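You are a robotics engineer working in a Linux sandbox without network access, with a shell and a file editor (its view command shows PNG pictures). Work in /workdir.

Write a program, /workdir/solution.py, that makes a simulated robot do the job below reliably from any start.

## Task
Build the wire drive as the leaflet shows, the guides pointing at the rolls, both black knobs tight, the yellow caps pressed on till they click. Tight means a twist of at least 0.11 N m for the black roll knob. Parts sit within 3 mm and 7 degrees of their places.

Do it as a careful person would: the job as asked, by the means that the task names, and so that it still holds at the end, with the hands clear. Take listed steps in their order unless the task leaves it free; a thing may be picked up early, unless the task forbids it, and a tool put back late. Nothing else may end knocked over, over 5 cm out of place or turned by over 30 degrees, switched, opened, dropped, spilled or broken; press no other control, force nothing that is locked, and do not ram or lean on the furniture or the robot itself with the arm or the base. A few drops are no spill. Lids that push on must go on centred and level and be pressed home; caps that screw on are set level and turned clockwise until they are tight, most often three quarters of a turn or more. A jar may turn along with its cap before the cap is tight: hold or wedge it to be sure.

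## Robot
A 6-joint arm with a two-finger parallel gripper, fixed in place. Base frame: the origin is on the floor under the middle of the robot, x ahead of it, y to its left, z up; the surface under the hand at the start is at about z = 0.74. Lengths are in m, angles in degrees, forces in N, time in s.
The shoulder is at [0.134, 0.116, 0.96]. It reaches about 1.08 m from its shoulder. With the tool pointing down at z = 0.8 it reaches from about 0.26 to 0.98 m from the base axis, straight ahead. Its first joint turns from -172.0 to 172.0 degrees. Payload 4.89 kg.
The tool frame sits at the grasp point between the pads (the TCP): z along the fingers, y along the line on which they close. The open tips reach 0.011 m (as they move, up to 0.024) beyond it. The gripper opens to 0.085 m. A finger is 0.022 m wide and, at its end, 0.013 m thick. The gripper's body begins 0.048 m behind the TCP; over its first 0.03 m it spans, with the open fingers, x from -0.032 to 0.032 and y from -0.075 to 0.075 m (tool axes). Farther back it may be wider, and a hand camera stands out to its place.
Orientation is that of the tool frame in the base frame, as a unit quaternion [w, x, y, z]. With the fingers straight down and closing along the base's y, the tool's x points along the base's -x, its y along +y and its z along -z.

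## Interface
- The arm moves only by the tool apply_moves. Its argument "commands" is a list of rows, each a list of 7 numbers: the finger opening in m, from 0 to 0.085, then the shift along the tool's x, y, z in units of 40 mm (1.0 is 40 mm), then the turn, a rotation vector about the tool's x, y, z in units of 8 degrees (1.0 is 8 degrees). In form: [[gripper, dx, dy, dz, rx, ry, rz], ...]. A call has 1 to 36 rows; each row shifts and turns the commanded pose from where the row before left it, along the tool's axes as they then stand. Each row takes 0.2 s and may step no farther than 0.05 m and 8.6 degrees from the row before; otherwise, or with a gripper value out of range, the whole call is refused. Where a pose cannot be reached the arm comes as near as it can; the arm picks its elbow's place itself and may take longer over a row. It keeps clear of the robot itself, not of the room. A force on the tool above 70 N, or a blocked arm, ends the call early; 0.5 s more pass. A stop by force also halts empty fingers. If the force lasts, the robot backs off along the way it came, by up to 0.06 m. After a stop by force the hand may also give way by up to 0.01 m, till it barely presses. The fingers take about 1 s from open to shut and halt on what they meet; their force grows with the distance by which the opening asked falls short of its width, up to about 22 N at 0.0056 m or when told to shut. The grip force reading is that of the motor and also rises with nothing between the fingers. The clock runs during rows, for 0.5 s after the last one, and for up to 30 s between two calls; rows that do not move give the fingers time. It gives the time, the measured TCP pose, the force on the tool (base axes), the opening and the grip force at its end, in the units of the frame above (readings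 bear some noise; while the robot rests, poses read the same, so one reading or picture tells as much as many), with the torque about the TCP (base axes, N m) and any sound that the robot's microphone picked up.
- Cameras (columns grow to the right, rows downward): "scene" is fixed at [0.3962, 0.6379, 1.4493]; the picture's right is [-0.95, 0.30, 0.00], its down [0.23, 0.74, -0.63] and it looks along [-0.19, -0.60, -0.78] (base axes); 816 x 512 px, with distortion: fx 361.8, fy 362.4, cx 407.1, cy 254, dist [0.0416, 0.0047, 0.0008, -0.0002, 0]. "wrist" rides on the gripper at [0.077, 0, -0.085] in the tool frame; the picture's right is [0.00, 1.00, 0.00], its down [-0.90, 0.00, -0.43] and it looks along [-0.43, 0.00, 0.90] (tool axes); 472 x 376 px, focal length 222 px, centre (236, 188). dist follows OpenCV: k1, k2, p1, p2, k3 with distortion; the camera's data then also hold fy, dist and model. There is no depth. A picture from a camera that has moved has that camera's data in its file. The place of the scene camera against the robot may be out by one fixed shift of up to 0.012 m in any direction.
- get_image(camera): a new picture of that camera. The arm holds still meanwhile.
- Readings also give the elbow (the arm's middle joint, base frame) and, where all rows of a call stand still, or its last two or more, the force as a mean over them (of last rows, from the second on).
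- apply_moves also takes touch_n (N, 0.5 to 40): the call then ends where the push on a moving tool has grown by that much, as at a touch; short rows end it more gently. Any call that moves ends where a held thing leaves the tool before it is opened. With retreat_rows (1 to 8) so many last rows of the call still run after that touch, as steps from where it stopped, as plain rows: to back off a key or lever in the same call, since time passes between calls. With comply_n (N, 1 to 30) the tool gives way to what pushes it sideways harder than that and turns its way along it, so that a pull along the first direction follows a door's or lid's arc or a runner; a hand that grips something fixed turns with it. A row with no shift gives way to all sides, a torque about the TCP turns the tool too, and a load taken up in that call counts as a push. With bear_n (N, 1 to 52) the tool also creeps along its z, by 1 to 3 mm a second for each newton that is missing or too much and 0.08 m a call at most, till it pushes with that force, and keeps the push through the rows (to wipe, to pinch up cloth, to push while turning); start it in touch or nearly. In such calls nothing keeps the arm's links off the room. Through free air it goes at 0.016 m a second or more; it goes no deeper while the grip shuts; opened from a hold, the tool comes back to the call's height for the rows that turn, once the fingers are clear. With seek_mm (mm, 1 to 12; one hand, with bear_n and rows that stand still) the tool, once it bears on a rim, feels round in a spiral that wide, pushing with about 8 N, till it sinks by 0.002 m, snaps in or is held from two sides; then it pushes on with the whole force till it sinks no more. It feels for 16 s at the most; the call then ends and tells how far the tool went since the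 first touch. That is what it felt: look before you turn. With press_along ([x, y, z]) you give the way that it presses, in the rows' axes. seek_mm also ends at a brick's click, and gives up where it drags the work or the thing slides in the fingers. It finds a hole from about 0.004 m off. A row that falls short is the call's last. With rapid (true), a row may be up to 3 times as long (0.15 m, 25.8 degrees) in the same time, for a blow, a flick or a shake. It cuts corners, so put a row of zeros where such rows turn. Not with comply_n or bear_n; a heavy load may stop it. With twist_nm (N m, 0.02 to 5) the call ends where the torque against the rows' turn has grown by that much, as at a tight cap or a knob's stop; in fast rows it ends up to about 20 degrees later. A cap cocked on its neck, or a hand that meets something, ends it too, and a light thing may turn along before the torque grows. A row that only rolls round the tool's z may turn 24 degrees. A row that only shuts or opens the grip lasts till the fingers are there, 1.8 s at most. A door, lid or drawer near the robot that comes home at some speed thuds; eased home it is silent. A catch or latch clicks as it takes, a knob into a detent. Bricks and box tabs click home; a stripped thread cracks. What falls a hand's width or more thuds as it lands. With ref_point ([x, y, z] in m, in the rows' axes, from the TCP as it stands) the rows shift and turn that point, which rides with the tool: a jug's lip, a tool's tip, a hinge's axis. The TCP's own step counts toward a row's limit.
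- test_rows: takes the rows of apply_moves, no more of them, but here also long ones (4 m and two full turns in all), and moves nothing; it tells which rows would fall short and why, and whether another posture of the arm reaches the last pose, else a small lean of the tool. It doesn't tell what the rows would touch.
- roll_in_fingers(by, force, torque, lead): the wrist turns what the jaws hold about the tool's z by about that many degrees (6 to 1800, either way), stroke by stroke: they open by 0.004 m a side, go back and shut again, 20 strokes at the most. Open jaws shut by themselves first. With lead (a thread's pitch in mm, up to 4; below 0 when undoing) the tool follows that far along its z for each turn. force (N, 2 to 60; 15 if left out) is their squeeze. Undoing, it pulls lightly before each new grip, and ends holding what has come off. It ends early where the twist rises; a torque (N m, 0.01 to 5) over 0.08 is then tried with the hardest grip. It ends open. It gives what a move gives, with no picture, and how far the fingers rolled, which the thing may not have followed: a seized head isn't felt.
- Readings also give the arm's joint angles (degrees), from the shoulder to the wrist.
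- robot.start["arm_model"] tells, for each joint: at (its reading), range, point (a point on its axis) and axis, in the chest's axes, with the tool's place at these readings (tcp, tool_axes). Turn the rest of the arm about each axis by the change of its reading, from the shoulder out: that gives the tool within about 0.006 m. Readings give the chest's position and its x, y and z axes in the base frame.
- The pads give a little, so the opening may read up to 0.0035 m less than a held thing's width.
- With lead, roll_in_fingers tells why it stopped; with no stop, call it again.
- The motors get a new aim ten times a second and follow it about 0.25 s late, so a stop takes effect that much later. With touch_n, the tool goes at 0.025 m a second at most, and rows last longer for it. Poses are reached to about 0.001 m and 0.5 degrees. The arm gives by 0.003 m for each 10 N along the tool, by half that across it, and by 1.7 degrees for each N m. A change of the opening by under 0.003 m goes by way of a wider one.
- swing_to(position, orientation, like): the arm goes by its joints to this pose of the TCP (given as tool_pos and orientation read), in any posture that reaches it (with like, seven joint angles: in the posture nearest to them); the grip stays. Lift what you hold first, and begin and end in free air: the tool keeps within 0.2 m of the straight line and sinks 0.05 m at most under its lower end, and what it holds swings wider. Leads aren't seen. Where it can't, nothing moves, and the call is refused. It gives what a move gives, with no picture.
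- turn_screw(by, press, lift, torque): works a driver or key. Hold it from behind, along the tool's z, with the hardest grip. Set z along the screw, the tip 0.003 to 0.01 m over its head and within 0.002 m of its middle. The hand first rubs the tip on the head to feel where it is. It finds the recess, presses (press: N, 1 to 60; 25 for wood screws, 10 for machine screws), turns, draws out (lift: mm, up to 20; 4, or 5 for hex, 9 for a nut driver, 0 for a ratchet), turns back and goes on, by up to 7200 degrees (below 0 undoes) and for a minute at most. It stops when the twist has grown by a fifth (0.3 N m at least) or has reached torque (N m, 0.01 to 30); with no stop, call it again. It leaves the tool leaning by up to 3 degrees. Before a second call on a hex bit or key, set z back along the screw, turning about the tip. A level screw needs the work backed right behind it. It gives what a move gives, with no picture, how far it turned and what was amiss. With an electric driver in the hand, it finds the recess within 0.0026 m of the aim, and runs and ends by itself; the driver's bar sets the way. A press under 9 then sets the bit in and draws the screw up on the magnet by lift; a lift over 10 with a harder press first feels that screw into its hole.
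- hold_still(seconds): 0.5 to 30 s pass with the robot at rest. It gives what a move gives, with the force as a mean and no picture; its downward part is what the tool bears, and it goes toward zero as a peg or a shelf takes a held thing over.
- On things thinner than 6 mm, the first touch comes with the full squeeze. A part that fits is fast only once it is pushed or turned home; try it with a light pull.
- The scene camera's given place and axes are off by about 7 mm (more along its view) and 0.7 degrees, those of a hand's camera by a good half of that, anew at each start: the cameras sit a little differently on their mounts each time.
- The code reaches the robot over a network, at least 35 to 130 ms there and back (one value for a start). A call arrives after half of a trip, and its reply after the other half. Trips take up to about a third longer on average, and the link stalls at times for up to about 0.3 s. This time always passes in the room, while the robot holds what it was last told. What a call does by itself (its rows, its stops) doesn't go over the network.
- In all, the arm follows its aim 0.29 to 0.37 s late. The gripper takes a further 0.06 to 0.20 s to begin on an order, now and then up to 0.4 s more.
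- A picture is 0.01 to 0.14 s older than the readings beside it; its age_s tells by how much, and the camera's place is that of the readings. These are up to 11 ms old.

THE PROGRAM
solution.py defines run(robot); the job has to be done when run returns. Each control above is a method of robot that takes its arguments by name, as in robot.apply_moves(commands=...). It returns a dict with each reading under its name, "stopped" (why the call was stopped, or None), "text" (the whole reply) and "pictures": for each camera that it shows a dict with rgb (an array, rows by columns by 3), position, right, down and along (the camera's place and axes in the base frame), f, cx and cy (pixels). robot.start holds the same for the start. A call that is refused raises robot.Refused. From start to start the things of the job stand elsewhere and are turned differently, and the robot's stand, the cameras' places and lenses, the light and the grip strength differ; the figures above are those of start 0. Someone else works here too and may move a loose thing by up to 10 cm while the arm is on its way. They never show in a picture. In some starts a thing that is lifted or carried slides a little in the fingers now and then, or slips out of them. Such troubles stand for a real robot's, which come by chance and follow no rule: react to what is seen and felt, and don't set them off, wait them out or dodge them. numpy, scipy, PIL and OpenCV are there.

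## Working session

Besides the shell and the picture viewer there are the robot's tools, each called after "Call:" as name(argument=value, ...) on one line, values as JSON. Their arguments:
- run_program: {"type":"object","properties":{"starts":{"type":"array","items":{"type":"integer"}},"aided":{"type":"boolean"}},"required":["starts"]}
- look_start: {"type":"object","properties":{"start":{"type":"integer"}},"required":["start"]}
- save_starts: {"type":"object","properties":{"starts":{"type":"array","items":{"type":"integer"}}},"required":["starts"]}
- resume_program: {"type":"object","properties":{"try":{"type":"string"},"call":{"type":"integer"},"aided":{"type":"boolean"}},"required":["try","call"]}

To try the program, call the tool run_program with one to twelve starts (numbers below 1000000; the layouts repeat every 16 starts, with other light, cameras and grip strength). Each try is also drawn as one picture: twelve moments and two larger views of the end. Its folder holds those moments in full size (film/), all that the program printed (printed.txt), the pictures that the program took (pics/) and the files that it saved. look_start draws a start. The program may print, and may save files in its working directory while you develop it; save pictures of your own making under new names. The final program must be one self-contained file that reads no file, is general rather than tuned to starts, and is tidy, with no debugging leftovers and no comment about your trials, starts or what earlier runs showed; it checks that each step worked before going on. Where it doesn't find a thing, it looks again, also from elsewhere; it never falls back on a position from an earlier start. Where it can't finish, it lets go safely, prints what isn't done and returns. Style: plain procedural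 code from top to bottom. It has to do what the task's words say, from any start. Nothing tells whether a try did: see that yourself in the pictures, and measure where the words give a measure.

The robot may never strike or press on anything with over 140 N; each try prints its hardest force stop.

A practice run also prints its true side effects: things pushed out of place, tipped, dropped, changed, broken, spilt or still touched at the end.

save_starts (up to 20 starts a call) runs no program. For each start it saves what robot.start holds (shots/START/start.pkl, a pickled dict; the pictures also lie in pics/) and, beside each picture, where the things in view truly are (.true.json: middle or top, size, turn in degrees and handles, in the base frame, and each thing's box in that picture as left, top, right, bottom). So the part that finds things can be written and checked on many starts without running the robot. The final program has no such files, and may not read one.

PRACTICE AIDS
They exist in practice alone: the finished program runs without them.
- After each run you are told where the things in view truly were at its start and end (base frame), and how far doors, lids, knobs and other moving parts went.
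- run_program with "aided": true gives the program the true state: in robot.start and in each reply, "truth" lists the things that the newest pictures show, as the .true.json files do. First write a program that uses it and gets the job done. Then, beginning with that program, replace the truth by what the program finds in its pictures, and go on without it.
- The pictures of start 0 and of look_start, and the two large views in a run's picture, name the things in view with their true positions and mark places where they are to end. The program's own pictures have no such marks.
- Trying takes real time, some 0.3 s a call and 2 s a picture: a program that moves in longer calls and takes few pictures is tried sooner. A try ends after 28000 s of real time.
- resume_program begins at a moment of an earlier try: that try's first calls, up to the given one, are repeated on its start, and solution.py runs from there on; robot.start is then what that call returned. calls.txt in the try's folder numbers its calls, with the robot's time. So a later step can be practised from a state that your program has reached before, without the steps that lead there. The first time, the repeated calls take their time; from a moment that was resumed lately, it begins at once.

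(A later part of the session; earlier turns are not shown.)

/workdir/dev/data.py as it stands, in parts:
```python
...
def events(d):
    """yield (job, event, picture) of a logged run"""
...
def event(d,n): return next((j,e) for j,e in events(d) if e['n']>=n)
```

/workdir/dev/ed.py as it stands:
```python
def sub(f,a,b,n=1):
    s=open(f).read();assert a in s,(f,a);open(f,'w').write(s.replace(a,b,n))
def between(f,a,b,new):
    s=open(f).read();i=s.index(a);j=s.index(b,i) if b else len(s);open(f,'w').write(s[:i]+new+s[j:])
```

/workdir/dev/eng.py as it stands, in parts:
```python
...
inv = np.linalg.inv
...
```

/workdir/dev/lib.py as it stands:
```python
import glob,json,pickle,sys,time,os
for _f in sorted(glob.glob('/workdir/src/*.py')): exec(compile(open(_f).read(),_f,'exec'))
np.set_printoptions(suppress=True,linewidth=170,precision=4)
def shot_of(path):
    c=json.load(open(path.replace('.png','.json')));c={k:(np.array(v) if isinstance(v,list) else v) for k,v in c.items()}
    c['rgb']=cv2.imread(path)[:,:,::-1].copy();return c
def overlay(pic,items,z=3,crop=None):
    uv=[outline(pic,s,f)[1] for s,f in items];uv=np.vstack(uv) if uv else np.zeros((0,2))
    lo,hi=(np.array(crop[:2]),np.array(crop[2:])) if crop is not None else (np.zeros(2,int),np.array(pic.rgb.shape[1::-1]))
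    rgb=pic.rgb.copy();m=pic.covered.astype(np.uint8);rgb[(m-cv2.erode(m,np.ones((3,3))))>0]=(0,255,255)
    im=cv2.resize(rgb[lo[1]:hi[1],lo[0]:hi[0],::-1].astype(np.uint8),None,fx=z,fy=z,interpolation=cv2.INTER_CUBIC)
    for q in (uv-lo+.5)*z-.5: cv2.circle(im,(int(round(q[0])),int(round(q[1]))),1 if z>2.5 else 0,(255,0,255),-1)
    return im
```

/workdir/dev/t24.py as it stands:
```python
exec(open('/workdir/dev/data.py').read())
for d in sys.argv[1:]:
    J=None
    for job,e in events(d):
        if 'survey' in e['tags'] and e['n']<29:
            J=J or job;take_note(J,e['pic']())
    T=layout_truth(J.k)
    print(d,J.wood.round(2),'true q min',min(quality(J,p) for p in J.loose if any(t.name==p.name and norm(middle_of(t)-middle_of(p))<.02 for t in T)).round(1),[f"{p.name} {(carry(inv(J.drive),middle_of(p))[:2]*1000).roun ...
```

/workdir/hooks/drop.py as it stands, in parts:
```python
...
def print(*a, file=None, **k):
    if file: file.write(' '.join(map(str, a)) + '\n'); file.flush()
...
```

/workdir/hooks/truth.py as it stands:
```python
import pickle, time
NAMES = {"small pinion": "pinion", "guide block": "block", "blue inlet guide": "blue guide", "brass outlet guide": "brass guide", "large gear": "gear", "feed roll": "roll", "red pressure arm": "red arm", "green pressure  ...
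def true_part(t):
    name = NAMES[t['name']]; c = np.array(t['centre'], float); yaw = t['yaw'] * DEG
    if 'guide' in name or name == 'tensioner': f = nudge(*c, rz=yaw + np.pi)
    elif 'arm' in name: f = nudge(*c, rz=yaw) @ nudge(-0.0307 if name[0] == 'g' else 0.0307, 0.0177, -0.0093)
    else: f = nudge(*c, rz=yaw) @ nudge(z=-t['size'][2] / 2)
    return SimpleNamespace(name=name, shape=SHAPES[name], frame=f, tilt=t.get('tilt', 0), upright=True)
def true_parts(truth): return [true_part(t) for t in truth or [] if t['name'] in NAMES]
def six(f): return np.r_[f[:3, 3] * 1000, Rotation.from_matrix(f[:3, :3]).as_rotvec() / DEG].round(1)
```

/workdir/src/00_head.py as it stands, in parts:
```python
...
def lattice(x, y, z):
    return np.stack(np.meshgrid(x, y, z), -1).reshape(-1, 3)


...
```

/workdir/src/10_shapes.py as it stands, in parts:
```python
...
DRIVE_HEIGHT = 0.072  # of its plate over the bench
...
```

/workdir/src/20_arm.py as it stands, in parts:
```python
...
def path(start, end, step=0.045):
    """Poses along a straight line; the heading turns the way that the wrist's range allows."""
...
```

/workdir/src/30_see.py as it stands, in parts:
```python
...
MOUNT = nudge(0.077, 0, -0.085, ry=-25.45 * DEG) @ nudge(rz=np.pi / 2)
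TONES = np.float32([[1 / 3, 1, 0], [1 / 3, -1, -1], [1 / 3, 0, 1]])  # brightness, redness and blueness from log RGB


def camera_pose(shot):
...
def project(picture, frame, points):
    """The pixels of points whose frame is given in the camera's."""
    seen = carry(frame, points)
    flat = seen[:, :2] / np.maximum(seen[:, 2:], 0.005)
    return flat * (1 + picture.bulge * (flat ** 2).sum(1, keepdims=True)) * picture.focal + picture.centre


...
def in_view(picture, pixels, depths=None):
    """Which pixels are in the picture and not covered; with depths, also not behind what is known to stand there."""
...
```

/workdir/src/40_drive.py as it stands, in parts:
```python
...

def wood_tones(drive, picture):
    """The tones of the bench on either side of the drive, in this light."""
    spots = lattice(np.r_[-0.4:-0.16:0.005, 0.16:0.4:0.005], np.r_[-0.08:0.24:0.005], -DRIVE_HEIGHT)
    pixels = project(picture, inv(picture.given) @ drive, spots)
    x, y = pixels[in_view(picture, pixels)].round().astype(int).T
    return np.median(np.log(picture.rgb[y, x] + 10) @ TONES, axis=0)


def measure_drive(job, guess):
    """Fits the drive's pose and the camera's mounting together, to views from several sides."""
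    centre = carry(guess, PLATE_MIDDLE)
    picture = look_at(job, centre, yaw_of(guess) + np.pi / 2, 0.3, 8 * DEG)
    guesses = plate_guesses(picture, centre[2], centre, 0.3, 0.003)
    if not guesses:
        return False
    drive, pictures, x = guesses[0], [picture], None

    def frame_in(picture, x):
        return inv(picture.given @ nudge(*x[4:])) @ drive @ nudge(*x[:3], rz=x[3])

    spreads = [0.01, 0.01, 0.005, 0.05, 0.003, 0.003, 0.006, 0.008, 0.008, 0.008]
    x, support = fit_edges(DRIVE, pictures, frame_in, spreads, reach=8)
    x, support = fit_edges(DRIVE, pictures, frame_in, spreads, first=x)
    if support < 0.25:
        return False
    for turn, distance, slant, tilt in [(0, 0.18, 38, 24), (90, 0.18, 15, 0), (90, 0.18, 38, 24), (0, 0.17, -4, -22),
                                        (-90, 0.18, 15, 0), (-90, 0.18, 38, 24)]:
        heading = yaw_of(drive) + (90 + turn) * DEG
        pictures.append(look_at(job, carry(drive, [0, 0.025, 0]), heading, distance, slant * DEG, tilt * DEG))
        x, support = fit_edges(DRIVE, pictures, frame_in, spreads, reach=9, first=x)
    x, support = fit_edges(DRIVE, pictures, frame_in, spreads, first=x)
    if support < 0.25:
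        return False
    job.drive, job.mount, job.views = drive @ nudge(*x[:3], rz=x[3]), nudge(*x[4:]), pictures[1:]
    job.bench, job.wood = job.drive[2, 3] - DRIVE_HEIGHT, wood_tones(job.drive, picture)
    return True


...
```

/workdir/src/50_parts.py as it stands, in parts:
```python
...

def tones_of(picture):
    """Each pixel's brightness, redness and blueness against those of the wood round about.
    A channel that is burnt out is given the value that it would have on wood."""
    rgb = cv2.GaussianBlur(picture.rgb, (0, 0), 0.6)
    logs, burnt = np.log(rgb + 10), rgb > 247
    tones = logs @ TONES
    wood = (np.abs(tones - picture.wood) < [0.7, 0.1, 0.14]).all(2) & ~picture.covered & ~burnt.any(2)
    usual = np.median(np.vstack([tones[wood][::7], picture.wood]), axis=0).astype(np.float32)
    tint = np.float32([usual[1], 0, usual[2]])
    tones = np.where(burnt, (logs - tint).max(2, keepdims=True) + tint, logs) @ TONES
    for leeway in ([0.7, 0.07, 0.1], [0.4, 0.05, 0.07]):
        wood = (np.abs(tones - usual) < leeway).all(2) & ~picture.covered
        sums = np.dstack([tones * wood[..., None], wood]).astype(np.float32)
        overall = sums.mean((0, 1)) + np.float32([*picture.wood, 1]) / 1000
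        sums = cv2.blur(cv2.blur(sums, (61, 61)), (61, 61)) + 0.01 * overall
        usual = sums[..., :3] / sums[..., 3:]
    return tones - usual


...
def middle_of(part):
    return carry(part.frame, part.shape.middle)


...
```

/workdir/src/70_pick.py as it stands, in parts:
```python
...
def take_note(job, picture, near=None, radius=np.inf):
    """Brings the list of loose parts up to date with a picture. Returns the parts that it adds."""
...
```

```bash
cd /workdir && export OMP_NUM_THREADS=1 && cat > dev/t26.py <<'E'
exec(open('/workdir/dev/data.py').read())
np.set_printoptions(suppress=True,precision=2)
rows=[]
for d in sorted(glob.glob('runs/0[12]*_start*')):
    if not os.path.exists(d+'/ev.pkl'): continue
    try: job,e=event(d,1)
    except Exception as x: continue
    pic=e['pic']()
    spots = lattice(np.r_[-0.4:-0.16:0.003, 0.16:0.4:0.003], np.r_[-0.08:0.24:0.003], -DRIVE_HEIGHT)
    pixels = project(pic, inv(pic.given) @ job.drive, spots)
    x, y = pixels[in_view(pic, pixels)].round().astype(int).T
    rgb=cv2.GaussianBlur(pic.rgb,(0,0),.6)[y,x]; ok=(rgb<247).all(1)
    t=np.log(rgb+10)@TONES
    br=ok&(rgb.max(1)>0.6*np.median(rgb.max(1)))
    rows.append((job.wood[0],d[5:],job.wood,round(ok.mean(),2),np.median(t[ok],axis=0),br.sum(),np.median(t[br],axis=0)))
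for r in sorted(rows,key=lambda r:r[0]): print(*r[1:])
E
python3 -c "import os" && sed -i '1a import os' dev/t26.py && python3 dev/t26.py
```

```text
017_start60 [ 4.93  0.1  -0.21] 1.0 [ 4.93  0.1  -0.21] 14725 [ 4.93  0.1  -0.21]
019_start80 [ 4.94  0.21 -0.32] 1.0 [ 4.94  0.21 -0.32] 8012 [ 4.94  0.21 -0.32]
017_start51 [ 4.95  0.12 -0.22] 1.0 [ 4.95  0.12 -0.22] 15031 [ 4.95  0.12 -0.22]
020_start91 [ 4.96  0.16 -0.21] 1.0 [ 4.96  0.16 -0.21] 14696 [ 4.96  0.16 -0.21]
019_start81 [ 4.99  0.17 -0.22] 1.0 [ 4.99  0.17 -0.22] 15069 [ 4.99  0.17 -0.22]
017_start50 [ 4.99  0.14 -0.22] 1.0 [ 4.99  0.14 -0.22] 15158 [ 4.99  0.14 -0.23]
019_start82 [ 4.99  0.15 -0.23] 1.0 [ 4.99  0.15 -0.23] 14965 [ 5.    0.15 -0.23]
017_start61 [ 5.    0.16 -0.22] 1.0 [ 5.    0.16 -0.22] 14098 [ 5.    0.16 -0.22]
018_start68 [ 5.   -0.03 -0.07] 1.0 [ 5.   -0.03 -0.07] 14896 [ 5.   -0.03 -0.07]
019_start87 [ 5.01  0.11 -0.19] 1.0 [ 5.01  0.11 -0.19] 15166 [ 5.01  0.11 -0.19]
021_start110 [ 5.02  0.16 -0.17] 1.0 [ 5.02  0.16 -0.17] 14788 [ 5.02  0.16 -0.17]
017_start49 [ 5.03  0.16 -0.23] 1.0 [ 5.03  0.16 -0.23] 14700 [ 5.03  0.16 -0.23]
021_start99 [ 5.04  0.14 -0.21] 1.0 [ 5.04  0.14 -0.21] 15165 [ 5.04  0.14 -0.21]
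017_start58 [ 5.04  0.15 -0.22] 1.0 [ 5.04  0.15 -0.22] 15037 [ 5.04  0.15 -0.22]
020_start96 [ 5.04  0.14 -0.2 ] 1.0 [ 5.04  0.14 -0.2 ] 14809 [ 5.04  0.14 -0.2 ]
017_start63 [ 5.05  0.13 -0.22] 1.0 [ 5.05  0.13 -0.22] 14893 [ 5.06  0.13 -0.22]
022_start120 [ 5.05  0.14 -0.21] 1.0 [ 5.05  0.14 -0.21] 14844 [ 5.06  0.14 -0.21]
017_start62 [ 5.06  0.19 -0.25] 0.99 [ 5.06  0.19 -0.25] 14352 [ 5.06  0.19 -0.25]
020_start92 [ 5.06  0.11 -0.17] 1.0 [ 5.06  0.11 -0.17] 14555 [ 5.06  0.11 -0.17]
019_start89 [ 5.06  0.13 -0.25] 0.99 [ 5.07  0.13 -0.25] 14397 [ 5.07  0.13 -0.25]
022_start112 [ 5.07  0.11 -0.2 ] 1.0 [ 5.06  0.11 -0.21] 14412 [ 5.07  0.11 -0.21]
022_start118 [ 5.08  0.12 -0.2 ] 1.0 [ 5.08  0.12 -0.2 ] 14288 [ 5.08  0.12 -0.2 ]
017_start52 [ 5.08  0.14 -0.22] 1.0 [ 5.08  0.14 -0.22] 14878 [ 5.08  0.14 -0.22]
022_start113 [ 5.09  0.16 -0.23] 1.0 [ 5.09  0.16 -0.23] 14831 [ 5.09  0.16 -0.23]
018_start67 [ 5.09  0.14 -0.27] 1.0 [ 5.09  0.14 -0.27] 15218 [ 5.09  0.14 -0.27]
022_start116 [ 5.1  -0.06 -0.09] 1.0 [ 5.09 -0.06 -0.09] 14592 [ 5.1  -0.06 -0.09]
019_start83 [ 5.1   0.15 -0.21] 1.0 [ 5.1   0.15 -0.22] 15138 [ 5.1   0.15 -0.22]
017_start54 [ 5.1   0.17 -0.26] 1.0 [ 5.1   0.17 -0.26] 14540 [ 5.1   0.17 -0.26]
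021_start105 [ 5.1   0.09 -0.21] 1.0 [ 5.1   0.09 -0.21] 14188 [ 5.1   0.09 -0.21]
015_start43 [ 5.11  0.11 -0.2 ] 0.99 [ 5.11  0.11 -0.2 ] 14779 [ 5.11  0.11 -0.2 ]
018_start78 [ 5.11  0.16 -0.29] 0.99 [ 5.11  0.16 -0.29] 14574 [ 5.11  0.16 -0.29]
015_start33 [ 5.11  0.1  -0.18] 1.0 [ 5.11  0.1  -0.18] 14972 [ 5.11  0.1  -0.18]
021_start106 [ 5.11  0.15 -0.24] 1.0 [ 5.12  0.15 -0.24] 14616 [ 5.12  0.15 -0.24]
015_start46 [ 5.12  0.09 -0.16] 1.0 [ 5.12  0.09 -0.16] 7238 [ 5.12  0.09 -0.16]
018_start77 [ 5.12  0.11 -0.17] 1.0 [ 5.12  0.11 -0.17] 14281 [ 5.12  0.11 -0.17]
015_start41 [ 5.12  0.16 -0.23] 1.0 [ 5.12  0.16 -0.23] 15002 [ 5.12  0.16 -0.23]
017_start55 [ 5.12  0.15 -0.26] 1.0 [ 5.12  0.15 -0.26] 15203 [ 5.12  0.15 -0.26]
022_start119 [ 5.12  0.08 -0.14] 1.0 [ 5.12  0.08 -0.14] 15132 [ 5.12  0.08 -0.14]
017_start56 [ 5.12  0.1  -0.16] 1.0 [ 5.12  0.1  -0.16] 14461 [ 5.13  0.1  -0.16]
021_start107 [ 5.13  0.13 -0.16] 1.0 [ 5.13  0.13 -0.16] 15039 [ 5.13  0.13 -0.16]
021_start101 [ 5.14  0.14 -0.24] 0.99 [ 5.14  0.14 -0.24] 14704 [ 5.14  0.14 -0.24]
015_start36 [ 5.14  0.16 -0.2 ] 1.0 [ 5.14  0.16 -0.2 ] 14382 [ 5.14  0.16 -0.2 ]
022_start125 [ 5.14  0.13 -0.16] 0.99 [ 5.14  0.13 -0.16] 14721 [ 5.15  0.13 -0.16]
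018_start64 [ 5.14  0.13 -0.2 ] 0.99 [ 5.14  0.13 -0.2 ] 14545 [ 5.14  0.13 -0.2 ]
019_start88 [ 5.14  0.1  -0.17] 1.0 [ 5.14  0.1  -0.17] 14540 [ 5.15  0.1  -0.17]
015_start37 [ 5.14  0.17 -0.22] 0.99 [ 5.14  0.17 -0.22] 14531 [ 5.14  0.17 -0.22]
020_start93 [ 5.15  0.14 -0.23] 1.0 [ 5.14  0.14 -0.23] 14543 [ 5.15  0.14 -0.23]
021_start109 [ 5.15  0.07 -0.18] 1.0 [ 5.15  0.07 -0.18] 14771 [ 5.15  0.07 -0.18]
018_start76 [ 5.16  0.14 -0.21] 1.0 [ 5.16  0.14 -0.21] 14329 [ 5.16  0.14 -0.21]
022_start126 [ 5.16  0.02 -0.13] 0.99 [ 5.16  0.02 -0.13] 14403 [ 5.17  0.02 -0.13]
022_start122 [ 5.17  0.08 -0.15] 0.99 [ 5.18  0.08 -0.15] 7783 [ 5.18  0.08 -0.15]
019_start86 [ 5.18  0.15 -0.26] 1.0 [ 5.18  0.15 -0.26] 14590 [ 5.18  0.15 -0.26]
020_start98 [ 5.18  0.12 -0.2 ] 1.0 [ 5.18  0.12 -0.2 ] 14796 [ 5.18  0.12 -0.2 ]
018_start72 [ 5.18  0.16 -0.31] 0.99 [ 5.18  0.16 -0.31] 14430 [ 5.18  0.16 -0.31]
021_start103 [ 5.19  0.09 -0.16] 1.0 [ 5.19  0.09 -0.16] 14762 [ 5.19  0.09 -0.16]
021_start108 [ 5.2   0.07 -0.16] 1.0 [ 5.19  0.08 -0.16] 14591 [ 5.2   0.08 -0.16]
018_start65 [ 5.22  0.16 -0.22] 0.99 [ 5.22  0.16 -0.22] 14472 [ 5.22  0.16 -0.22]
020_start94 [ 5.22  0.12 -0.19] 1.0 [ 5.22  0.12 -0.19] 14605 [ 5.22  0.12 -0.19]
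021_start100 [ 5.23  0.13 -0.21] 1.0 [ 5.23  0.13 -0.21] 14684 [ 5.23  0.13 -0.21]
021_start102 [ 5.23  0.12 -0.14] 1.0 [ 5.23  0.12 -0.14] 14246 [ 5.23  0.12 -0.14]
022_start114 [ 5.24  0.06 -0.11] 1.0 [ 5.24  0.06 -0.11] 14818 [ 5.24  0.06 -0.11]
022_start111 [ 5.24  0.11 -0.17] 1.0 [ 5.24  0.11 -0.17] 15071 [ 5.24  0.11 -0.17]
020_start95 [ 5.25  0.15 -0.19] 1.0 [ 5.25  0.15 -0.19] 15016 [ 5.25  0.16 -0.19]
015_start34 [ 5.25  0.15 -0.23] 1.0 [ 5.25  0.15 -0.23] 14821 [ 5.25  0.15 -0.23]
020_start97 [ 5.26  0.15 -0.26] 0.99 [ 5.26  0.15 -0.26] 14323 [ 5.26  0.15 -0.26]
019_start85 [ 5.31  0.12 -0.17] 0.98 [ 5.31  0.12 -0.17] 14785 [ 5.31  0.12 -0.17]
019_start90 [ 5.33  0.14 -0.17] 1.0 [ 5.33  0.14 -0.17] 6655 [ 5.33  0.14 -0.17]
015_start32 [ 5.33  0.09 -0.2 ] 0.98 [ 5.33  0.09 -0.2 ] 14990 [ 5.33  0.09 -0.2 ]
021_start104 [ 5.43  0.1  -0.23] 0.13 [ 5.23  0.15 -0.23] 1345 [ 5.31  0.15 -0.23]
022_start121 [ 5.56  0.   -0.05] 0.06 [ 5.25  0.05 -0.15] 700 [ 5.3   0.05 -0.16]
```

Call:
save_starts(starts=[300,301,302,303,304,305,306,307,308,309,310,311,312,313,314,315,316,317,318,319])

```text
shots/300: start.pkl, pics/000_scene.true.json, pics/000_wrist.true.json
shots/301: start.pkl, pics/000_scene.true.json, pics/000_wrist.true.json
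shots/302: start.pkl, pics/000_scene.true.json, pics/000_wrist.true.json
shots/303: start.pkl, pics/000_scene.true.json, pics/000_wrist.true.json
shots/304: start.pkl, pics/000_scene.true.json, pics/000_wrist.true.json
shots/305: start.pkl, pics/000_scene.true.json, pics/000_wrist.true.json
shots/306: start.pkl, pics/000_scene.true.json, pics/000_wrist.true.json
shots/307: start.pkl, pics/000_scene.true.json, pics/000_wrist.true.json
shots/308: start.pkl, pics/000_scene.true.json, pics/000_wrist.true.json
shots/309: start.pkl, pics/000_scene.true.json, pics/000_wrist.true.json
shots/310: start.pkl, pics/000_scene.true.json, pics/000_wrist.true.json
shots/311: start.pkl, pics/000_scene.true.json, pics/000_wrist.true.json
shots/312: start.pkl, pics/000_scene.true.json, pics/000_wrist.true.json
shots/313: start.pkl, pics/000_scene.true.json, pics/000_wrist.true.json
shots/314: start.pkl, pics/000_scene.true.json, pics/000_wrist.true.json
shots/315: start.pkl, pics/000_scene.true.json, pics/000_wrist.true.json
shots/316: start.pkl, pics/000_scene.true.json, pics/000_wrist.true.json
shots/317: start.pkl, pics/000_scene.true.json, pics/000_wrist.true.json
shots/318: start.pkl, pics/000_scene.true.json, pics/000_wrist.true.json
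shots/319: start.pkl, pics/000_scene.true.json, pics/000_wrist.true.json
```

Call:
save_starts(starts=[320,321,322,323,324,325,326,327,328,329,330,331,332,333,334,335,336,337,338,339])

```text
shots/320: start.pkl, pics/000_scene.true.json, pics/000_wrist.true.json
shots/321: start.pkl, pics/000_scene.true.json, pics/000_wrist.true.json
shots/322: start.pkl, pics/000_scene.true.json, pics/000_wrist.true.json
shots/323: start.pkl, pics/000_scene.true.json, pics/000_wrist.true.json
shots/324: start.pkl, pics/000_scene.true.json, pics/000_wrist.true.json
shots/325: start.pkl, pics/000_scene.true.json, pics/000_wrist.true.json
shots/326: start.pkl, pics/000_scene.true.json, pics/000_wrist.true.json
shots/327: start.pkl, pics/000_scene.true.json, pics/000_wrist.true.json
shots/328: start.pkl, pics/000_scene.true.json, pics/000_wrist.true.json
shots/329: start.pkl, pics/000_scene.true.json, pics/000_wrist.true.json
shots/330: start.pkl, pics/000_scene.true.json, pics/000_wrist.true.json
shots/331: start.pkl, pics/000_scene.true.json, pics/000_wrist.true.json
shots/332: start.pkl, pics/000_scene.true.json, pics/000_wrist.true.json
shots/333: start.pkl, pics/000_scene.true.json, pics/000_wrist.true.json
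shots/334: start.pkl, pics/000_scene.true.json, pics/000_wrist.true.json
shots/335: start.pkl, pics/000_scene.true.json, pics/000_wrist.true.json
shots/336: start.pkl, pics/000_scene.true.json, pics/000_wrist.true.json
shots/337: start.pkl, pics/000_scene.true.json, pics/000_wrist.true.json
shots/338: start.pkl, pics/000_scene.true.json, pics/000_wrist.true.json
shots/339: start.pkl, pics/000_scene.true.json, pics/000_wrist.true.json
```

Call:
save_starts(starts=[340,341,342,343,344,345,346,347,348,349,350,351,352,353,354,355,356,357,358,359])

```text
shots/340: start.pkl, pics/000_scene.true.json, pics/000_wrist.true.json
shots/341: start.pkl, pics/000_scene.true.json, pics/000_wrist.true.json
shots/342: start.pkl, pics/000_scene.true.json, pics/000_wrist.true.json
shots/343: start.pkl, pics/000_scene.true.json, pics/000_wrist.true.json
shots/344: start.pkl, pics/000_scene.true.json, pics/000_wrist.true.json
shots/345: start.pkl, pics/000_scene.true.json, pics/000_wrist.true.json
shots/346: start.pkl, pics/000_scene.true.json, pics/000_wrist.true.json
shots/347: start.pkl, pics/000_scene.true.json, pics/000_wrist.true.json
shots/348: start.pkl, pics/000_scene.true.json, pics/000_wrist.true.json
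shots/349: start.pkl, pics/000_scene.true.json, pics/000_wrist.true.json
shots/350: start.pkl, pics/000_scene.true.json, pics/000_wrist.true.json
shots/351: start.pkl, pics/000_scene.true.json, pics/000_wrist.true.json
shots/352: start.pkl, pics/000_scene.true.json, pics/000_wrist.true.json
shots/353: start.pkl, pics/000_scene.true.json, pics/000_wrist.true.json
shots/354: start.pkl, pics/000_scene.true.json, pics/000_wrist.true.json
shots/355: start.pkl, pics/000_scene.true.json, pics/000_wrist.true.json
shots/356: start.pkl, pics/000_scene.true.json, pics/000_wrist.true.json
shots/357: start.pkl, pics/000_scene.true.json, pics/000_wrist.true.json
shots/358: start.pkl, pics/000_scene.true.json, pics/000_wrist.true.json
shots/359: start.pkl, pics/000_scene.true.json, pics/000_wrist.true.json
```

Call:
save_starts(starts=[360,361,362,363,364,365,366,367,368,369,370,371,372,373,374,375,376,377,378,379])

```text
shots/360: start.pkl, pics/000_scene.true.json, pics/000_wrist.true.json
shots/361: start.pkl, pics/000_scene.true.json, pics/000_wrist.true.json
shots/362: start.pkl, pics/000_scene.true.json, pics/000_wrist.true.json
shots/363: start.pkl, pics/000_scene.true.json, pics/000_wrist.true.json
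shots/364: start.pkl, pics/000_scene.true.json, pics/000_wrist.true.json
shots/365: start.pkl, pics/000_scene.true.json, pics/000_wrist.true.json
shots/366: start.pkl, pics/000_scene.true.json, pics/000_wrist.true.json
shots/367: start.pkl, pics/000_scene.true.json, pics/000_wrist.true.json
shots/368: start.pkl, pics/000_scene.true.json, pics/000_wrist.true.json
shots/369: start.pkl, pics/000_scene.true.json, pics/000_wrist.true.json
shots/370: start.pkl, pics/000_scene.true.json, pics/000_wrist.true.json
shots/371: start.pkl, pics/000_scene.true.json, pics/000_wrist.true.json
shots/372: start.pkl, pics/000_scene.true.json, pics/000_wrist.true.json
shots/373: start.pkl, pics/000_scene.true.json, pics/000_wrist.true.json
shots/374: start.pkl, pics/000_scene.true.json, pics/000_wrist.true.json
shots/375: start.pkl, pics/000_scene.true.json, pics/000_wrist.true.json
shots/376: start.pkl, pics/000_scene.true.json, pics/000_wrist.true.json
shots/377: start.pkl, pics/000_scene.true.json, pics/000_wrist.true.json
shots/378: start.pkl, pics/000_scene.true.json, pics/000_wrist.true.json
shots/379: start.pkl, pics/000_scene.true.json, pics/000_wrist.true.json
```

Call:
save_starts(starts=[380,381,382,383,384,385,386,387,388,389,390,391,392,393,394,395,396,397,398,399])

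```text
shots/380: start.pkl, pics/000_scene.true.json, pics/000_wrist.true.json
shots/381: start.pkl, pics/000_scene.true.json, pics/000_wrist.true.json
shots/382: start.pkl, pics/000_scene.true.json, pics/000_wrist.true.json
shots/383: start.pkl, pics/000_scene.true.json, pics/000_wrist.true.json
shots/384: start.pkl, pics/000_scene.true.json, pics/000_wrist.true.json
shots/385: start.pkl, pics/000_scene.true.json, pics/000_wrist.true.json
shots/386: start.pkl, pics/000_scene.true.json, pics/000_wrist.true.json
shots/387: start.pkl, pics/000_scene.true.json, pics/000_wrist.true.json
shots/388: start.pkl, pics/000_scene.true.json, pics/000_wrist.true.json
shots/389: start.pkl, pics/000_scene.true.json, pics/000_wrist.true.json
shots/390: start.pkl, pics/000_scene.true.json, pics/000_wrist.true.json
shots/391: start.pkl, pics/000_scene.true.json, pics/000_wrist.true.json
shots/392: start.pkl, pics/000_scene.true.json, pics/000_wrist.true.json
shots/393: start.pkl, pics/000_scene.true.json, pics/000_wrist.true.json
shots/394: start.pkl, pics/000_scene.true.json, pics/000_wrist.true.json
shots/395: start.pkl, pics/000_scene.true.json, pics/000_wrist.true.json
shots/396: start.pkl, pics/000_scene.true.json, pics/000_wrist.true.json
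shots/397: start.pkl, pics/000_scene.true.json, pics/000_wrist.true.json
shots/398: start.pkl, pics/000_scene.true.json, pics/000_wrist.true.json
shots/399: start.pkl, pics/000_scene.true.json, pics/000_wrist.true.json
```

```bash
cd /workdir && cat > dev/t27.py <<'E'
import cv2,numpy as np,glob
rows=[]
for k in range(300,400):
    im=cv2.imread(f'/workdir/shots/{k}/pics/000_wrist.png')[...,::-1].astype(np.float32)
    sc=cv2.imread(f'/workdir/shots/{k}/pics/000_scene.png')[...,::-1].astype(np.float32)
    top=im[:220]
    noise=np.median(np.abs(top-cv2.GaussianBlur(top,(0,0),1.5)))
    rows.append((np.median(top),k,np.median(top.reshape(-1,3),axis=0),(top>247).any(2).mean().round(2),round(float(noise),1),np.median(sc),(sc>247).any(2).mean().round(2)))
rows.sort(key=lambda r:r[0])
for r in rows[:8]+rows[-12:]: print(*r[1:])
print('noise');[print(*r[1:]) for r in sorted(rows,key=lambda r:-r[4])[:5]]
print('scene');[print(*r[1:]) for r in sorted(rows,key=lambda r:r[5])[:4]+sorted(rows,key=lambda r:r[5])[-4:]]
sel=[r[1] for r in rows[:6]+rows[-6:]]
t=[cv2.resize(cv2.imread(f'/workdir/shots/{k}/pics/000_wrist.png'),None,fx=.7,fy=.7) for k in sel]
for k,i in zip(sel,t): cv2.putText(i,str(k),(5,20),0,.7,(0,0,255),2)
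cv2.imwrite('/workdir/v/a.png',np.vstack([np.hstack(t[i:i+4]) for i in (0,4,8)]))
E
python3 dev/t27.py
```

```text
387 [91. 86. 78.] 0.0 0.9 115.0 0.0
375 [105.  98.  90.] 0.0 0.9 104.0 0.0
314 [109. 103.  94.] 0.0 0.8 107.0 0.0
306 [112. 104.  89.] 0.0 0.9 82.0 0.0
307 [121. 109.  96.] 0.0 0.9 122.0 0.0
385 [108. 108. 107.] 0.0 0.8 91.0 0.0
376 [119. 111. 101.] 0.0 0.8 138.0 0.0
342 [127. 116. 100.] 0.0 0.8 111.0 0.0
312 [178. 165. 138.] 0.01 1.0 178.0 0.07
326 [170. 161. 143.] 0.01 1.0 143.0 0.04
357 [175. 161. 134.] 0.0 0.9 138.0 0.0
383 [167. 160. 145.] 0.03 1.0 170.0 0.03
335 [190. 174. 140.] 0.01 0.9 122.0 0.0
382 [182. 171. 152.] 0.01 1.2 142.0 0.02
331 [183. 167. 148.] 0.02 0.9 155.0 0.05
352 [187. 174. 148.] 0.01 1.2 157.0 0.03
333 [191. 177. 148.] 0.03 1.0 128.0 0.0
392 [180. 169. 145.] 0.09 1.0 132.0 0.0
398 [211. 191. 169.] 0.01 1.3 151.0 0.01
325 [210. 195. 168.] 0.11 1.3 150.0 0.02
noise
398 [211. 191. 169.] 0.01 1.3 151.0 0.01
325 [210. 195. 168.] 0.11 1.3 150.0 0.02
336 [180. 162. 136.] 0.01 1.2 133.0 0.0
351 [173. 159. 131.] 0.03 1.2 154.0 0.07
379 [178. 162. 136.] 0.01 1.2 138.0 0.03
scene
306 [112. 104.  89.] 0.0 0.9 82.0 0.0
385 [108. 108. 107.] 0.0 0.8 91.0 0.0
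384 [151. 131. 110.] 0.0 0.8 93.0 0.0
375 [105.  98.  90.] 0.0 0.9 104.0 0.0
381 [151. 141. 115.] 0.0 1.1 159.0 0.03
319 [166. 154. 127.] 0.0 0.8 160.0 0.05
383 [167. 160. 145.] 0.03 1.0 170.0 0.03
312 [178. 165. 138.] 0.01 1.0 178.0 0.07
```

View /workdir/v/a.png

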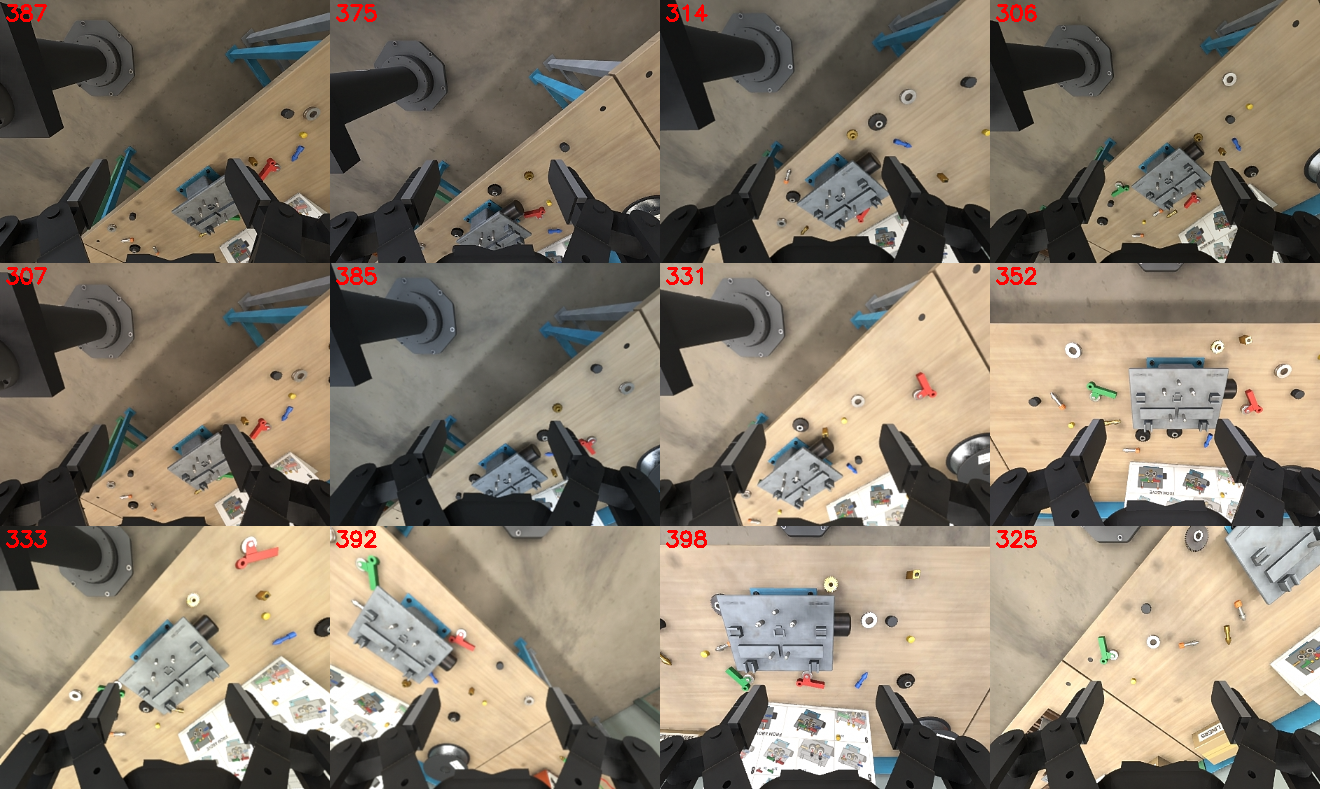

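```bash
cd /workdir && python3 - <<'E'
import cv2,numpy as np,glob
t=[]
for d in ('022_start121','021_start104','019_start90'):
    fs=sorted(glob.glob(f'runs/{d}/pics/*wrist.png'))
    t.append(np.hstack([cv2.resize(cv2.imread(f),None,fx=.7,fy=.7) for f in (fs[0],fs[1],fs[2],fs[9])]))
cv2.imwrite('v/a.png',np.vstack(t))
for k in range(300,400):
    im=cv2.imread(f'/workdir/shots/{k}/pics/000_wrist.png').astype(float)
    print(k,round(im.mean()),end=' | ') if k<312 else 0
E
cat runs/022_start121/pics/000_wrist.json | head -50
```

```text
300 119 | 301 143 | 302 113 | 303 106 | 304 146 | 305 120 | 306 92 | 307 105 | 308 128 | 309 112 | 310 123 | 311 120 | {"position": [0.3633, -0.2141, 1.1313], "right": [-0.0003, 1.0, -0.0019], "down": [0.9038, 0.0011, 0.428], "along": [0.428, -0.0015, -0.9038], "f": 222.0, "cx": 236.0, "cy": 188.0, "age_s": 0.102}
```

View /workdir/v/a.png

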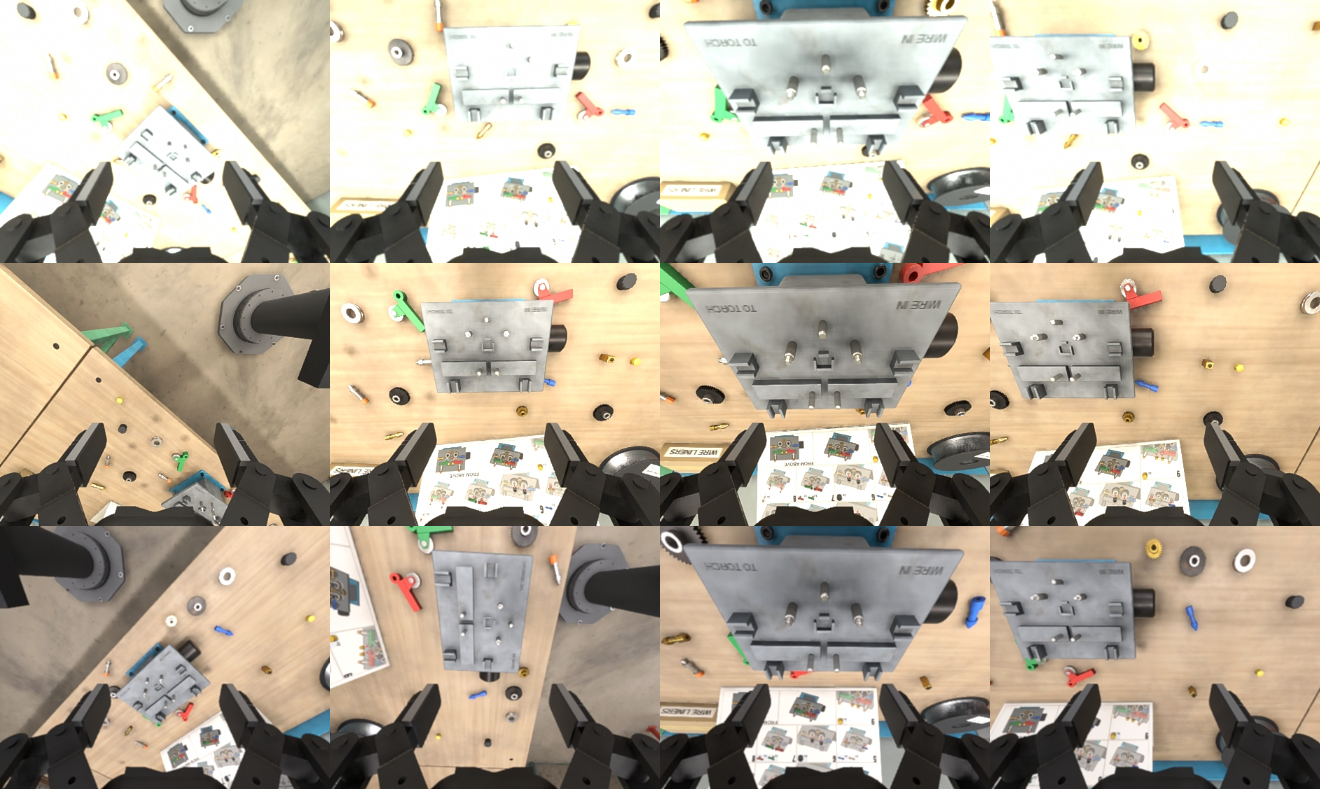

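```bash
cd /workdir && export OMP_NUM_THREADS=1 && cat > dev/t26.py <<'E'
exec(open('/workdir/dev/data.py').read())
np.set_printoptions(suppress=True,precision=2)
for d in ['runs/022_start121','runs/021_start104','runs/022_start116','runs/019_start80','runs/015_start32','runs/021_start100']:
    job,e=event(d,1)
    pics=[e['pic']()]+job.views
    allp=[]
    for pic in pics:
        spots = lattice(np.r_[-0.4:-0.16:0.003, 0.16:0.4:0.003], np.r_[-0.08:0.24:0.003], -DRIVE_HEIGHT)
        pixels = project(pic, inv(pic.given) @ job.drive, spots)
        x, y = pixels[in_view(pic, pixels)].round().astype(int).T
        rgb=cv2.GaussianBlur(pic.rgb,(0,0),.6)[y,x];allp.append(rgb)
        ok=(rgb<247).all(1);t=np.log(rgb+10)@TONES
        br=ok&(rgb.max(1)>0.8*np.median(rgb.max(1)))
        print(d[5:],len(rgb),round(ok.mean(),2),np.median(t[ok],axis=0),br.sum(),np.median(t[br],axis=0))
    rgb=np.vstack(allp);ok=(rgb<247).all(1);t=np.log(rgb+10)@TONES;br=ok&(rgb.max(1)>0.8*np.median(rgb.max(1)))
    print('ALL',np.median(t[br],axis=0),job.wood)
    if '121' in d:
        g=(rgb[:,1]<247)&(rgb[:,1]>200);print(np.percentile(t[g,2],[10,25,50,75,90]),np.percentile(t[br,1],[10,25,50,75,90]),np.percentile(t[br,2],[10,25,50,75,90]))
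E
python3 dev/t26.py
```

```text
022_start121 15019 0.06 [ 5.25  0.05 -0.15] 467 [ 5.36  0.05 -0.17]
022_start121 8207 0.08 [ 5.07  0.03 -0.12] 302 [ 5.29  0.06 -0.17]
022_start121 6502 0.09 [ 5.22  0.03 -0.09] 320 [ 5.39  0.03 -0.09]
022_start121 7105 0.11 [ 5.22 -0.04 -0.02] 315 [ 5.44 -0.03 -0.03]
022_start121 5080 0.14 [ 4.89  0.03 -0.13] 178 [ 5.33  0.06 -0.19]
022_start121 6260 0.15 [ 5.3   0.02 -0.1 ] 518 [ 5.45  0.   -0.09]
022_start121 6975 0.18 [ 5.31 -0.04 -0.03] 640 [ 5.44 -0.02 -0.04]
ALL [ 5.4   0.02 -0.09] [ 5.56  0.   -0.05]
[-0.23 -0.2  -0.1  -0.03 -0.01] [-0.06 -0.04  0.02  0.07  0.21] [-0.24 -0.18 -0.09 -0.03 -0.01]
021_start104 15439 0.13 [ 5.23  0.15 -0.23] 1100 [ 5.33  0.15 -0.23]
021_start104 8320 0.81 [ 5.31  0.16 -0.24] 5525 [ 5.32  0.16 -0.24]
021_start104 6524 0.74 [ 5.34  0.15 -0.25] 4098 [ 5.34  0.15 -0.25]
021_start104 7060 0.54 [ 5.27  0.08 -0.13] 1751 [ 5.35  0.15 -0.25]
021_start104 5000 0.49 [ 5.33  0.15 -0.23] 2028 [ 5.34  0.15 -0.23]
021_start104 6175 1.0 [ 5.29  0.15 -0.22] 5358 [ 5.3   0.15 -0.22]
021_start104 6918 0.38 [ 5.31  0.02 -0.05] 1419 [ 5.42  0.02 -0.05]
ALL [ 5.33  0.15 -0.24] [ 5.43  0.1  -0.23]
022_start116 15221 1.0 [ 5.09 -0.06 -0.09] 14246 [ 5.1  -0.06 -0.09]
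022_start116 8412 1.0 [ 5.06 -0.06 -0.1 ] 7841 [ 5.06 -0.06 -0.1 ]
022_start116 6539 1.0 [ 5.06 -0.06 -0.11] 5304 [ 5.08 -0.05 -0.11]
022_start116 7026 1.0 [ 5.04 -0.06 -0.11] 5935 [ 5.06 -0.06 -0.11]
022_start116 4846 1.0 [ 5.01 -0.06 -0.08] 4279 [ 5.05 -0.06 -0.09]
022_start116 5905 1.0 [ 5.02 -0.06 -0.08] 5256 [ 5.03 -0.06 -0.08]
022_start116 6793 1.0 [ 5.16 -0.06 -0.08] 6025 [ 5.17 -0.06 -0.08]
ALL [ 5.08 -0.06 -0.09] [ 5.1  -0.06 -0.09]
019_start80 8159 1.0 [ 4.94  0.21 -0.32] 7726 [ 4.94  0.21 -0.32]
019_start80 8350 1.0 [ 5.01  0.22 -0.34] 7268 [ 5.02  0.22 -0.34]
019_start80 6553 1.0 [ 4.95  0.22 -0.34] 5637 [ 4.96  0.22 -0.34]
019_start80 7157 1.0 [ 5.01  0.22 -0.34] 5165 [ 5.04  0.22 -0.34]
019_start80 4992 1.0 [ 4.97  0.21 -0.33] 4158 [ 4.99  0.21 -0.33]
019_start80 6113 1.0 [ 4.95  0.21 -0.32] 5435 [ 4.96  0.21 -0.32]
019_start80 6816 1.0 [ 4.96  0.21 -0.32] 5501 [ 4.97  0.21 -0.32]
ALL [ 4.98  0.21 -0.33] [ 4.94  0.21 -0.32]
015_start32 15645 0.98 [ 5.33  0.09 -0.2 ] 14547 [ 5.34  0.09 -0.2 ]
015_start32 8228 0.99 [ 5.28  0.1  -0.21] 7119 [ 5.29  0.1  -0.21]
015_start32 6604 0.98 [ 5.36  0.09 -0.21] 5432 [ 5.36  0.09 -0.21]
015_start32 7085 1.0 [ 5.3   0.08 -0.21] 5214 [ 5.32  0.08 -0.21]
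015_start32 4881 0.91 [ 5.36  0.09 -0.2 ] 3829 [ 5.38  0.09 -0.2 ]
015_start32 6059 0.99 [ 5.33  0.09 -0.19] 5350 [ 5.34  0.09 -0.19]
015_start32 6883 0.99 [ 5.34  0.09 -0.19] 5659 [ 5.36  0.09 -0.19]
ALL [ 5.34  0.09 -0.2 ] [ 5.33  0.09 -0.2 ]
021_start100 15168 1.0 [ 5.23  0.13 -0.21] 14335 [ 5.23  0.13 -0.21]
021_start100 8467 1.0 [ 5.16  0.13 -0.22] 7689 [ 5.17  0.14 -0.22]
021_start100 6433 1.0 [ 5.17  0.14 -0.22] 5236 [ 5.18  0.14 -0.22]
021_start100 6996 1.0 [ 5.18  0.13 -0.22] 5020 [ 5.2   0.14 -0.22]
021_start100 4807 1.0 [ 5.22  0.13 -0.2 ] 4272 [ 5.23  0.13 -0.2 ]
021_start100 5941 1.0 [ 5.23  0.12 -0.2 ] 5149 [ 5.24  0.13 -0.2 ]
021_start100 6703 1.0 [ 5.26  0.12 -0.19] 5528 [ 5.28  0.12 -0.2 ]
ALL [ 5.21  0.13 -0.21] [ 5.23  0.13 -0.21]
```

```bash
cd /workdir && export OMP_NUM_THREADS=1 && python3 - <<'E'
exec(open('dev/ed.py').read())
print(open('dev/ed.py').read())
E
```

```text
def sub(f,a,b,n=1):
    s=open(f).read();assert a in s,(f,a);open(f,'w').write(s.replace(a,b,n))
def between(f,a,b,new):
    s=open(f).read();i=s.index(a);j=s.index(b,i) if b else len(s);open(f,'w').write(s[:i]+new+s[j:])
```

```bash
cd /workdir && export OMP_NUM_THREADS=1 && python3 - <<'E'
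exec(open('dev/ed.py').read())
between('src/40_drive.py','def wood_tones','def measure_drive','''def relit(rgb, wood):
    """The tones of pixels. A channel that is burnt out is given the value that it would have on this wood."""
    logs, tint = np.log(rgb + 10), np.float32([wood[1], 0, wood[2]])
    return np.where(rgb > BURNT, (logs - tint).max(-1, keepdims=True) + tint, logs) @ TONES


def wood_tones(drive, picture):
    """The tones of the bench on either side of the drive, in this light. If it is all burnt out, its tint is guessed."""
    spots = lattice(np.r_[-0.4:-0.16:0.003, 0.16:0.4:0.003], np.r_[-0.08:0.24:0.003], -DRIVE_HEIGHT)
    pixels = project(picture, inv(picture.given) @ drive, spots)
    x, y = pixels[in_view(picture, pixels)].round().astype(int).T
    rgb = picture.rgb[y, x]
    telling = rgb[(rgb.max(1) <= BURNT) & (rgb.max(1) > 0.8 * np.median(rgb.max(1)))]
    tint = np.median(np.vstack([np.log(telling + 10) @ TONES] + 600 * [[0, 0.12, -0.21]]), axis=0)
    return np.float32([np.median(relit(rgb, tint)[:, 0]), *tint[1:]])


''')
between('src/50_parts.py','def tones_of','    for leeway in','''def tones_of(picture):
    """Each pixel's brightness, redness and blueness against those of the wood round about."""
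    rgb = cv2.GaussianBlur(picture.rgb, (0, 0), 0.6)
    tones = np.log(rgb + 10) @ TONES
    wood = (np.abs(tones - picture.wood) < [0.7, 0.1, 0.14]).all(2) & ~picture.covered & (rgb <= BURNT).all(2)
    usual = np.median(np.vstack([tones[wood][::7], picture.wood]), axis=0).astype(np.float32)
    tones = relit(rgb, usual)
''')
sub('src/30_see.py','from log RGB\n','from log RGB\nBURNT = 247\n')
E
dev/build.sh && cat > dev/t28.py <<'E'
exec(open('/workdir/dev/data.py').read())
# replay close looks: is the nearest true part found?
for d in sys.argv[1:]:
    out=[]
    for job,e in events(d):
        if e['tags'][-3:]==['inspect','look_closely','look_at']:
            pic=e['pic']();T=[t for t in true_parts(e['truth']) if t.frame[2,3]<.8]
            if not T: continue
            t=min(T,key=lambda t:norm(project(pic,inv(pic.camera),middle_of(t)[None])[0]-[236,150]))
            P=take_note(job,pic,middle_of(t),.125)
            p=next((p for p in P if p.name==t.name and norm(middle_of(p)-middle_of(t))<.02),None)
            out.append(f"{e['n']}:{t.name}:"+(f"f{p.fill:.2f}s{p.support:.2f}" if p else 'MISS'))
            if len(out)>=22: break
    print(d,job.wood.round(2),' '.join(out))
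E
python3 dev/t28.py runs/022_start121 runs/021_start104; python3 dev/t24.py runs/022_start121 runs/021_start104; python3 dev/t16.py runs/022_start121
```

```text
1684 solution.py
runs/022_start121 [ 5.71  0.12 -0.21] 30:block:f0.29s0.48 54:pinion:f0.59s0.34 67:pinion:f0.56s0.32 84:gear:f0.65s0.45 88:gear:f0.70s0.46 92:gear:f0.72s0.58 102:gear:f0.67s0.40 106:gear:f0.70s0.48 110:gear:f0.54s0.52 129:gear:f0.65s0.47 137:gear:f0.67s0.45 141:gear:f0.67s0.42 145:gear:f0.68s0.44 149:gear:f0.69s0.44 153:gear:f0.69s0.47 171:gear:f0.71s0.47 185:gear:f0.68s0.48 199:gear:f0.62s0.38 219:gear:f0.71s0.48 221:gear:f0.58s0.35 223:gear:f0.74s0.43 225:gear:f0.68s0.48
runs/021_start104 [ 5.44  0.14 -0.22] 30:block:f0.64s0.78 49:pinion:f0.66s0.46 68:gear:f0.70s0.69 89:gear:f0.77s0.65 102:gear:f0.70s0.69 120:roll:f0.64s0.78 138:roll:f0.60s0.68 155:blue guide:f0.78s0.52 176:brass guide:f0.67s0.60 191:brass guide:f0.63s0.56 210:knob:f0.81s0.71 238:knob:f0.83s0.75 272:red arm:f0.83s0.67 297:green arm:f0.79s0.72 311:green arm:f0.79s0.74 345:tensioner:MISS 347:tensioner:f0.47s0.52 375:tensioner:f0.57s0.45 389:tensioner:f0.52s0.51 409:cap:f0.77s0.67 425:cap:f0.82s0.60
runs/022_start121 [ 5.71  0.12 -0.21] true q min 2.3 ['cap [135. -59.] f0.30 s0.39 q3.2']
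runs/021_start104 [ 5.44  0.14 -0.22] true q min 6.4 ['blue guide [-131.  115.] f0.82 s0.68 q11.1']
runs/022_start121 [ 5.7055  0.12   -0.21  ] ['block', 'blue guide', 'brass guide', 'cap', 'cap', 'cap', 'gear', 'gear', 'green arm', 'knob', 'knob', 'pinion', 'red arm', 'tensioner']
```

```bash
cd /workdir && export OMP_NUM_THREADS=1 && grep -n "#34[0-9]" runs/021_start104/log.txt; grep -n -B3 -A12 "Refused" runs/022_start121/log.txt | tail -40; cat runs/022_start121/printed.txt | tail -5
```

```text
157: 936.1 #341   STRAY green arm True False [46. 46. 19.] s0.60 sc0.81 lean0 true-est(tool) [ 0.4 -0.6 -0.7] dyaw 0 tilt=0
158: 954.4 #343 DONE green arm cpu 90
159: 958.9 #345 inspect tensioner [145.  64.] f0.57 s0.48 c0.00 v1.00 q8.5 -> None 
160: 963.4 #347 inspect tensioner [344. 145.] f0.50 s0.45 c0.00 v1.00 q6.4 -> tensioner [344. 145.] f0.47 s0.52 c0.00 v1.00 q7.9 true-est(tool) [ 0.7 -0.7  0.4] dyaw 1 tilt=0
161: 963.4 #347   grip final lean0 t0 w15 o29 m13
162: 969.4 #349   follow True true-est(tool) [-0.1  1.1  0.4] dyaw 1 tilt=0
Setback: the fingers did not shut on the gear
Setback: the gear was not found
Stopped, as row 5 steps farther than a row can; nothing moved. Not fitted: gear, roll, roll, blue guide, brass guide, knob, knob, red arm, green arm, tensioner, tensioner, cap, cap
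```

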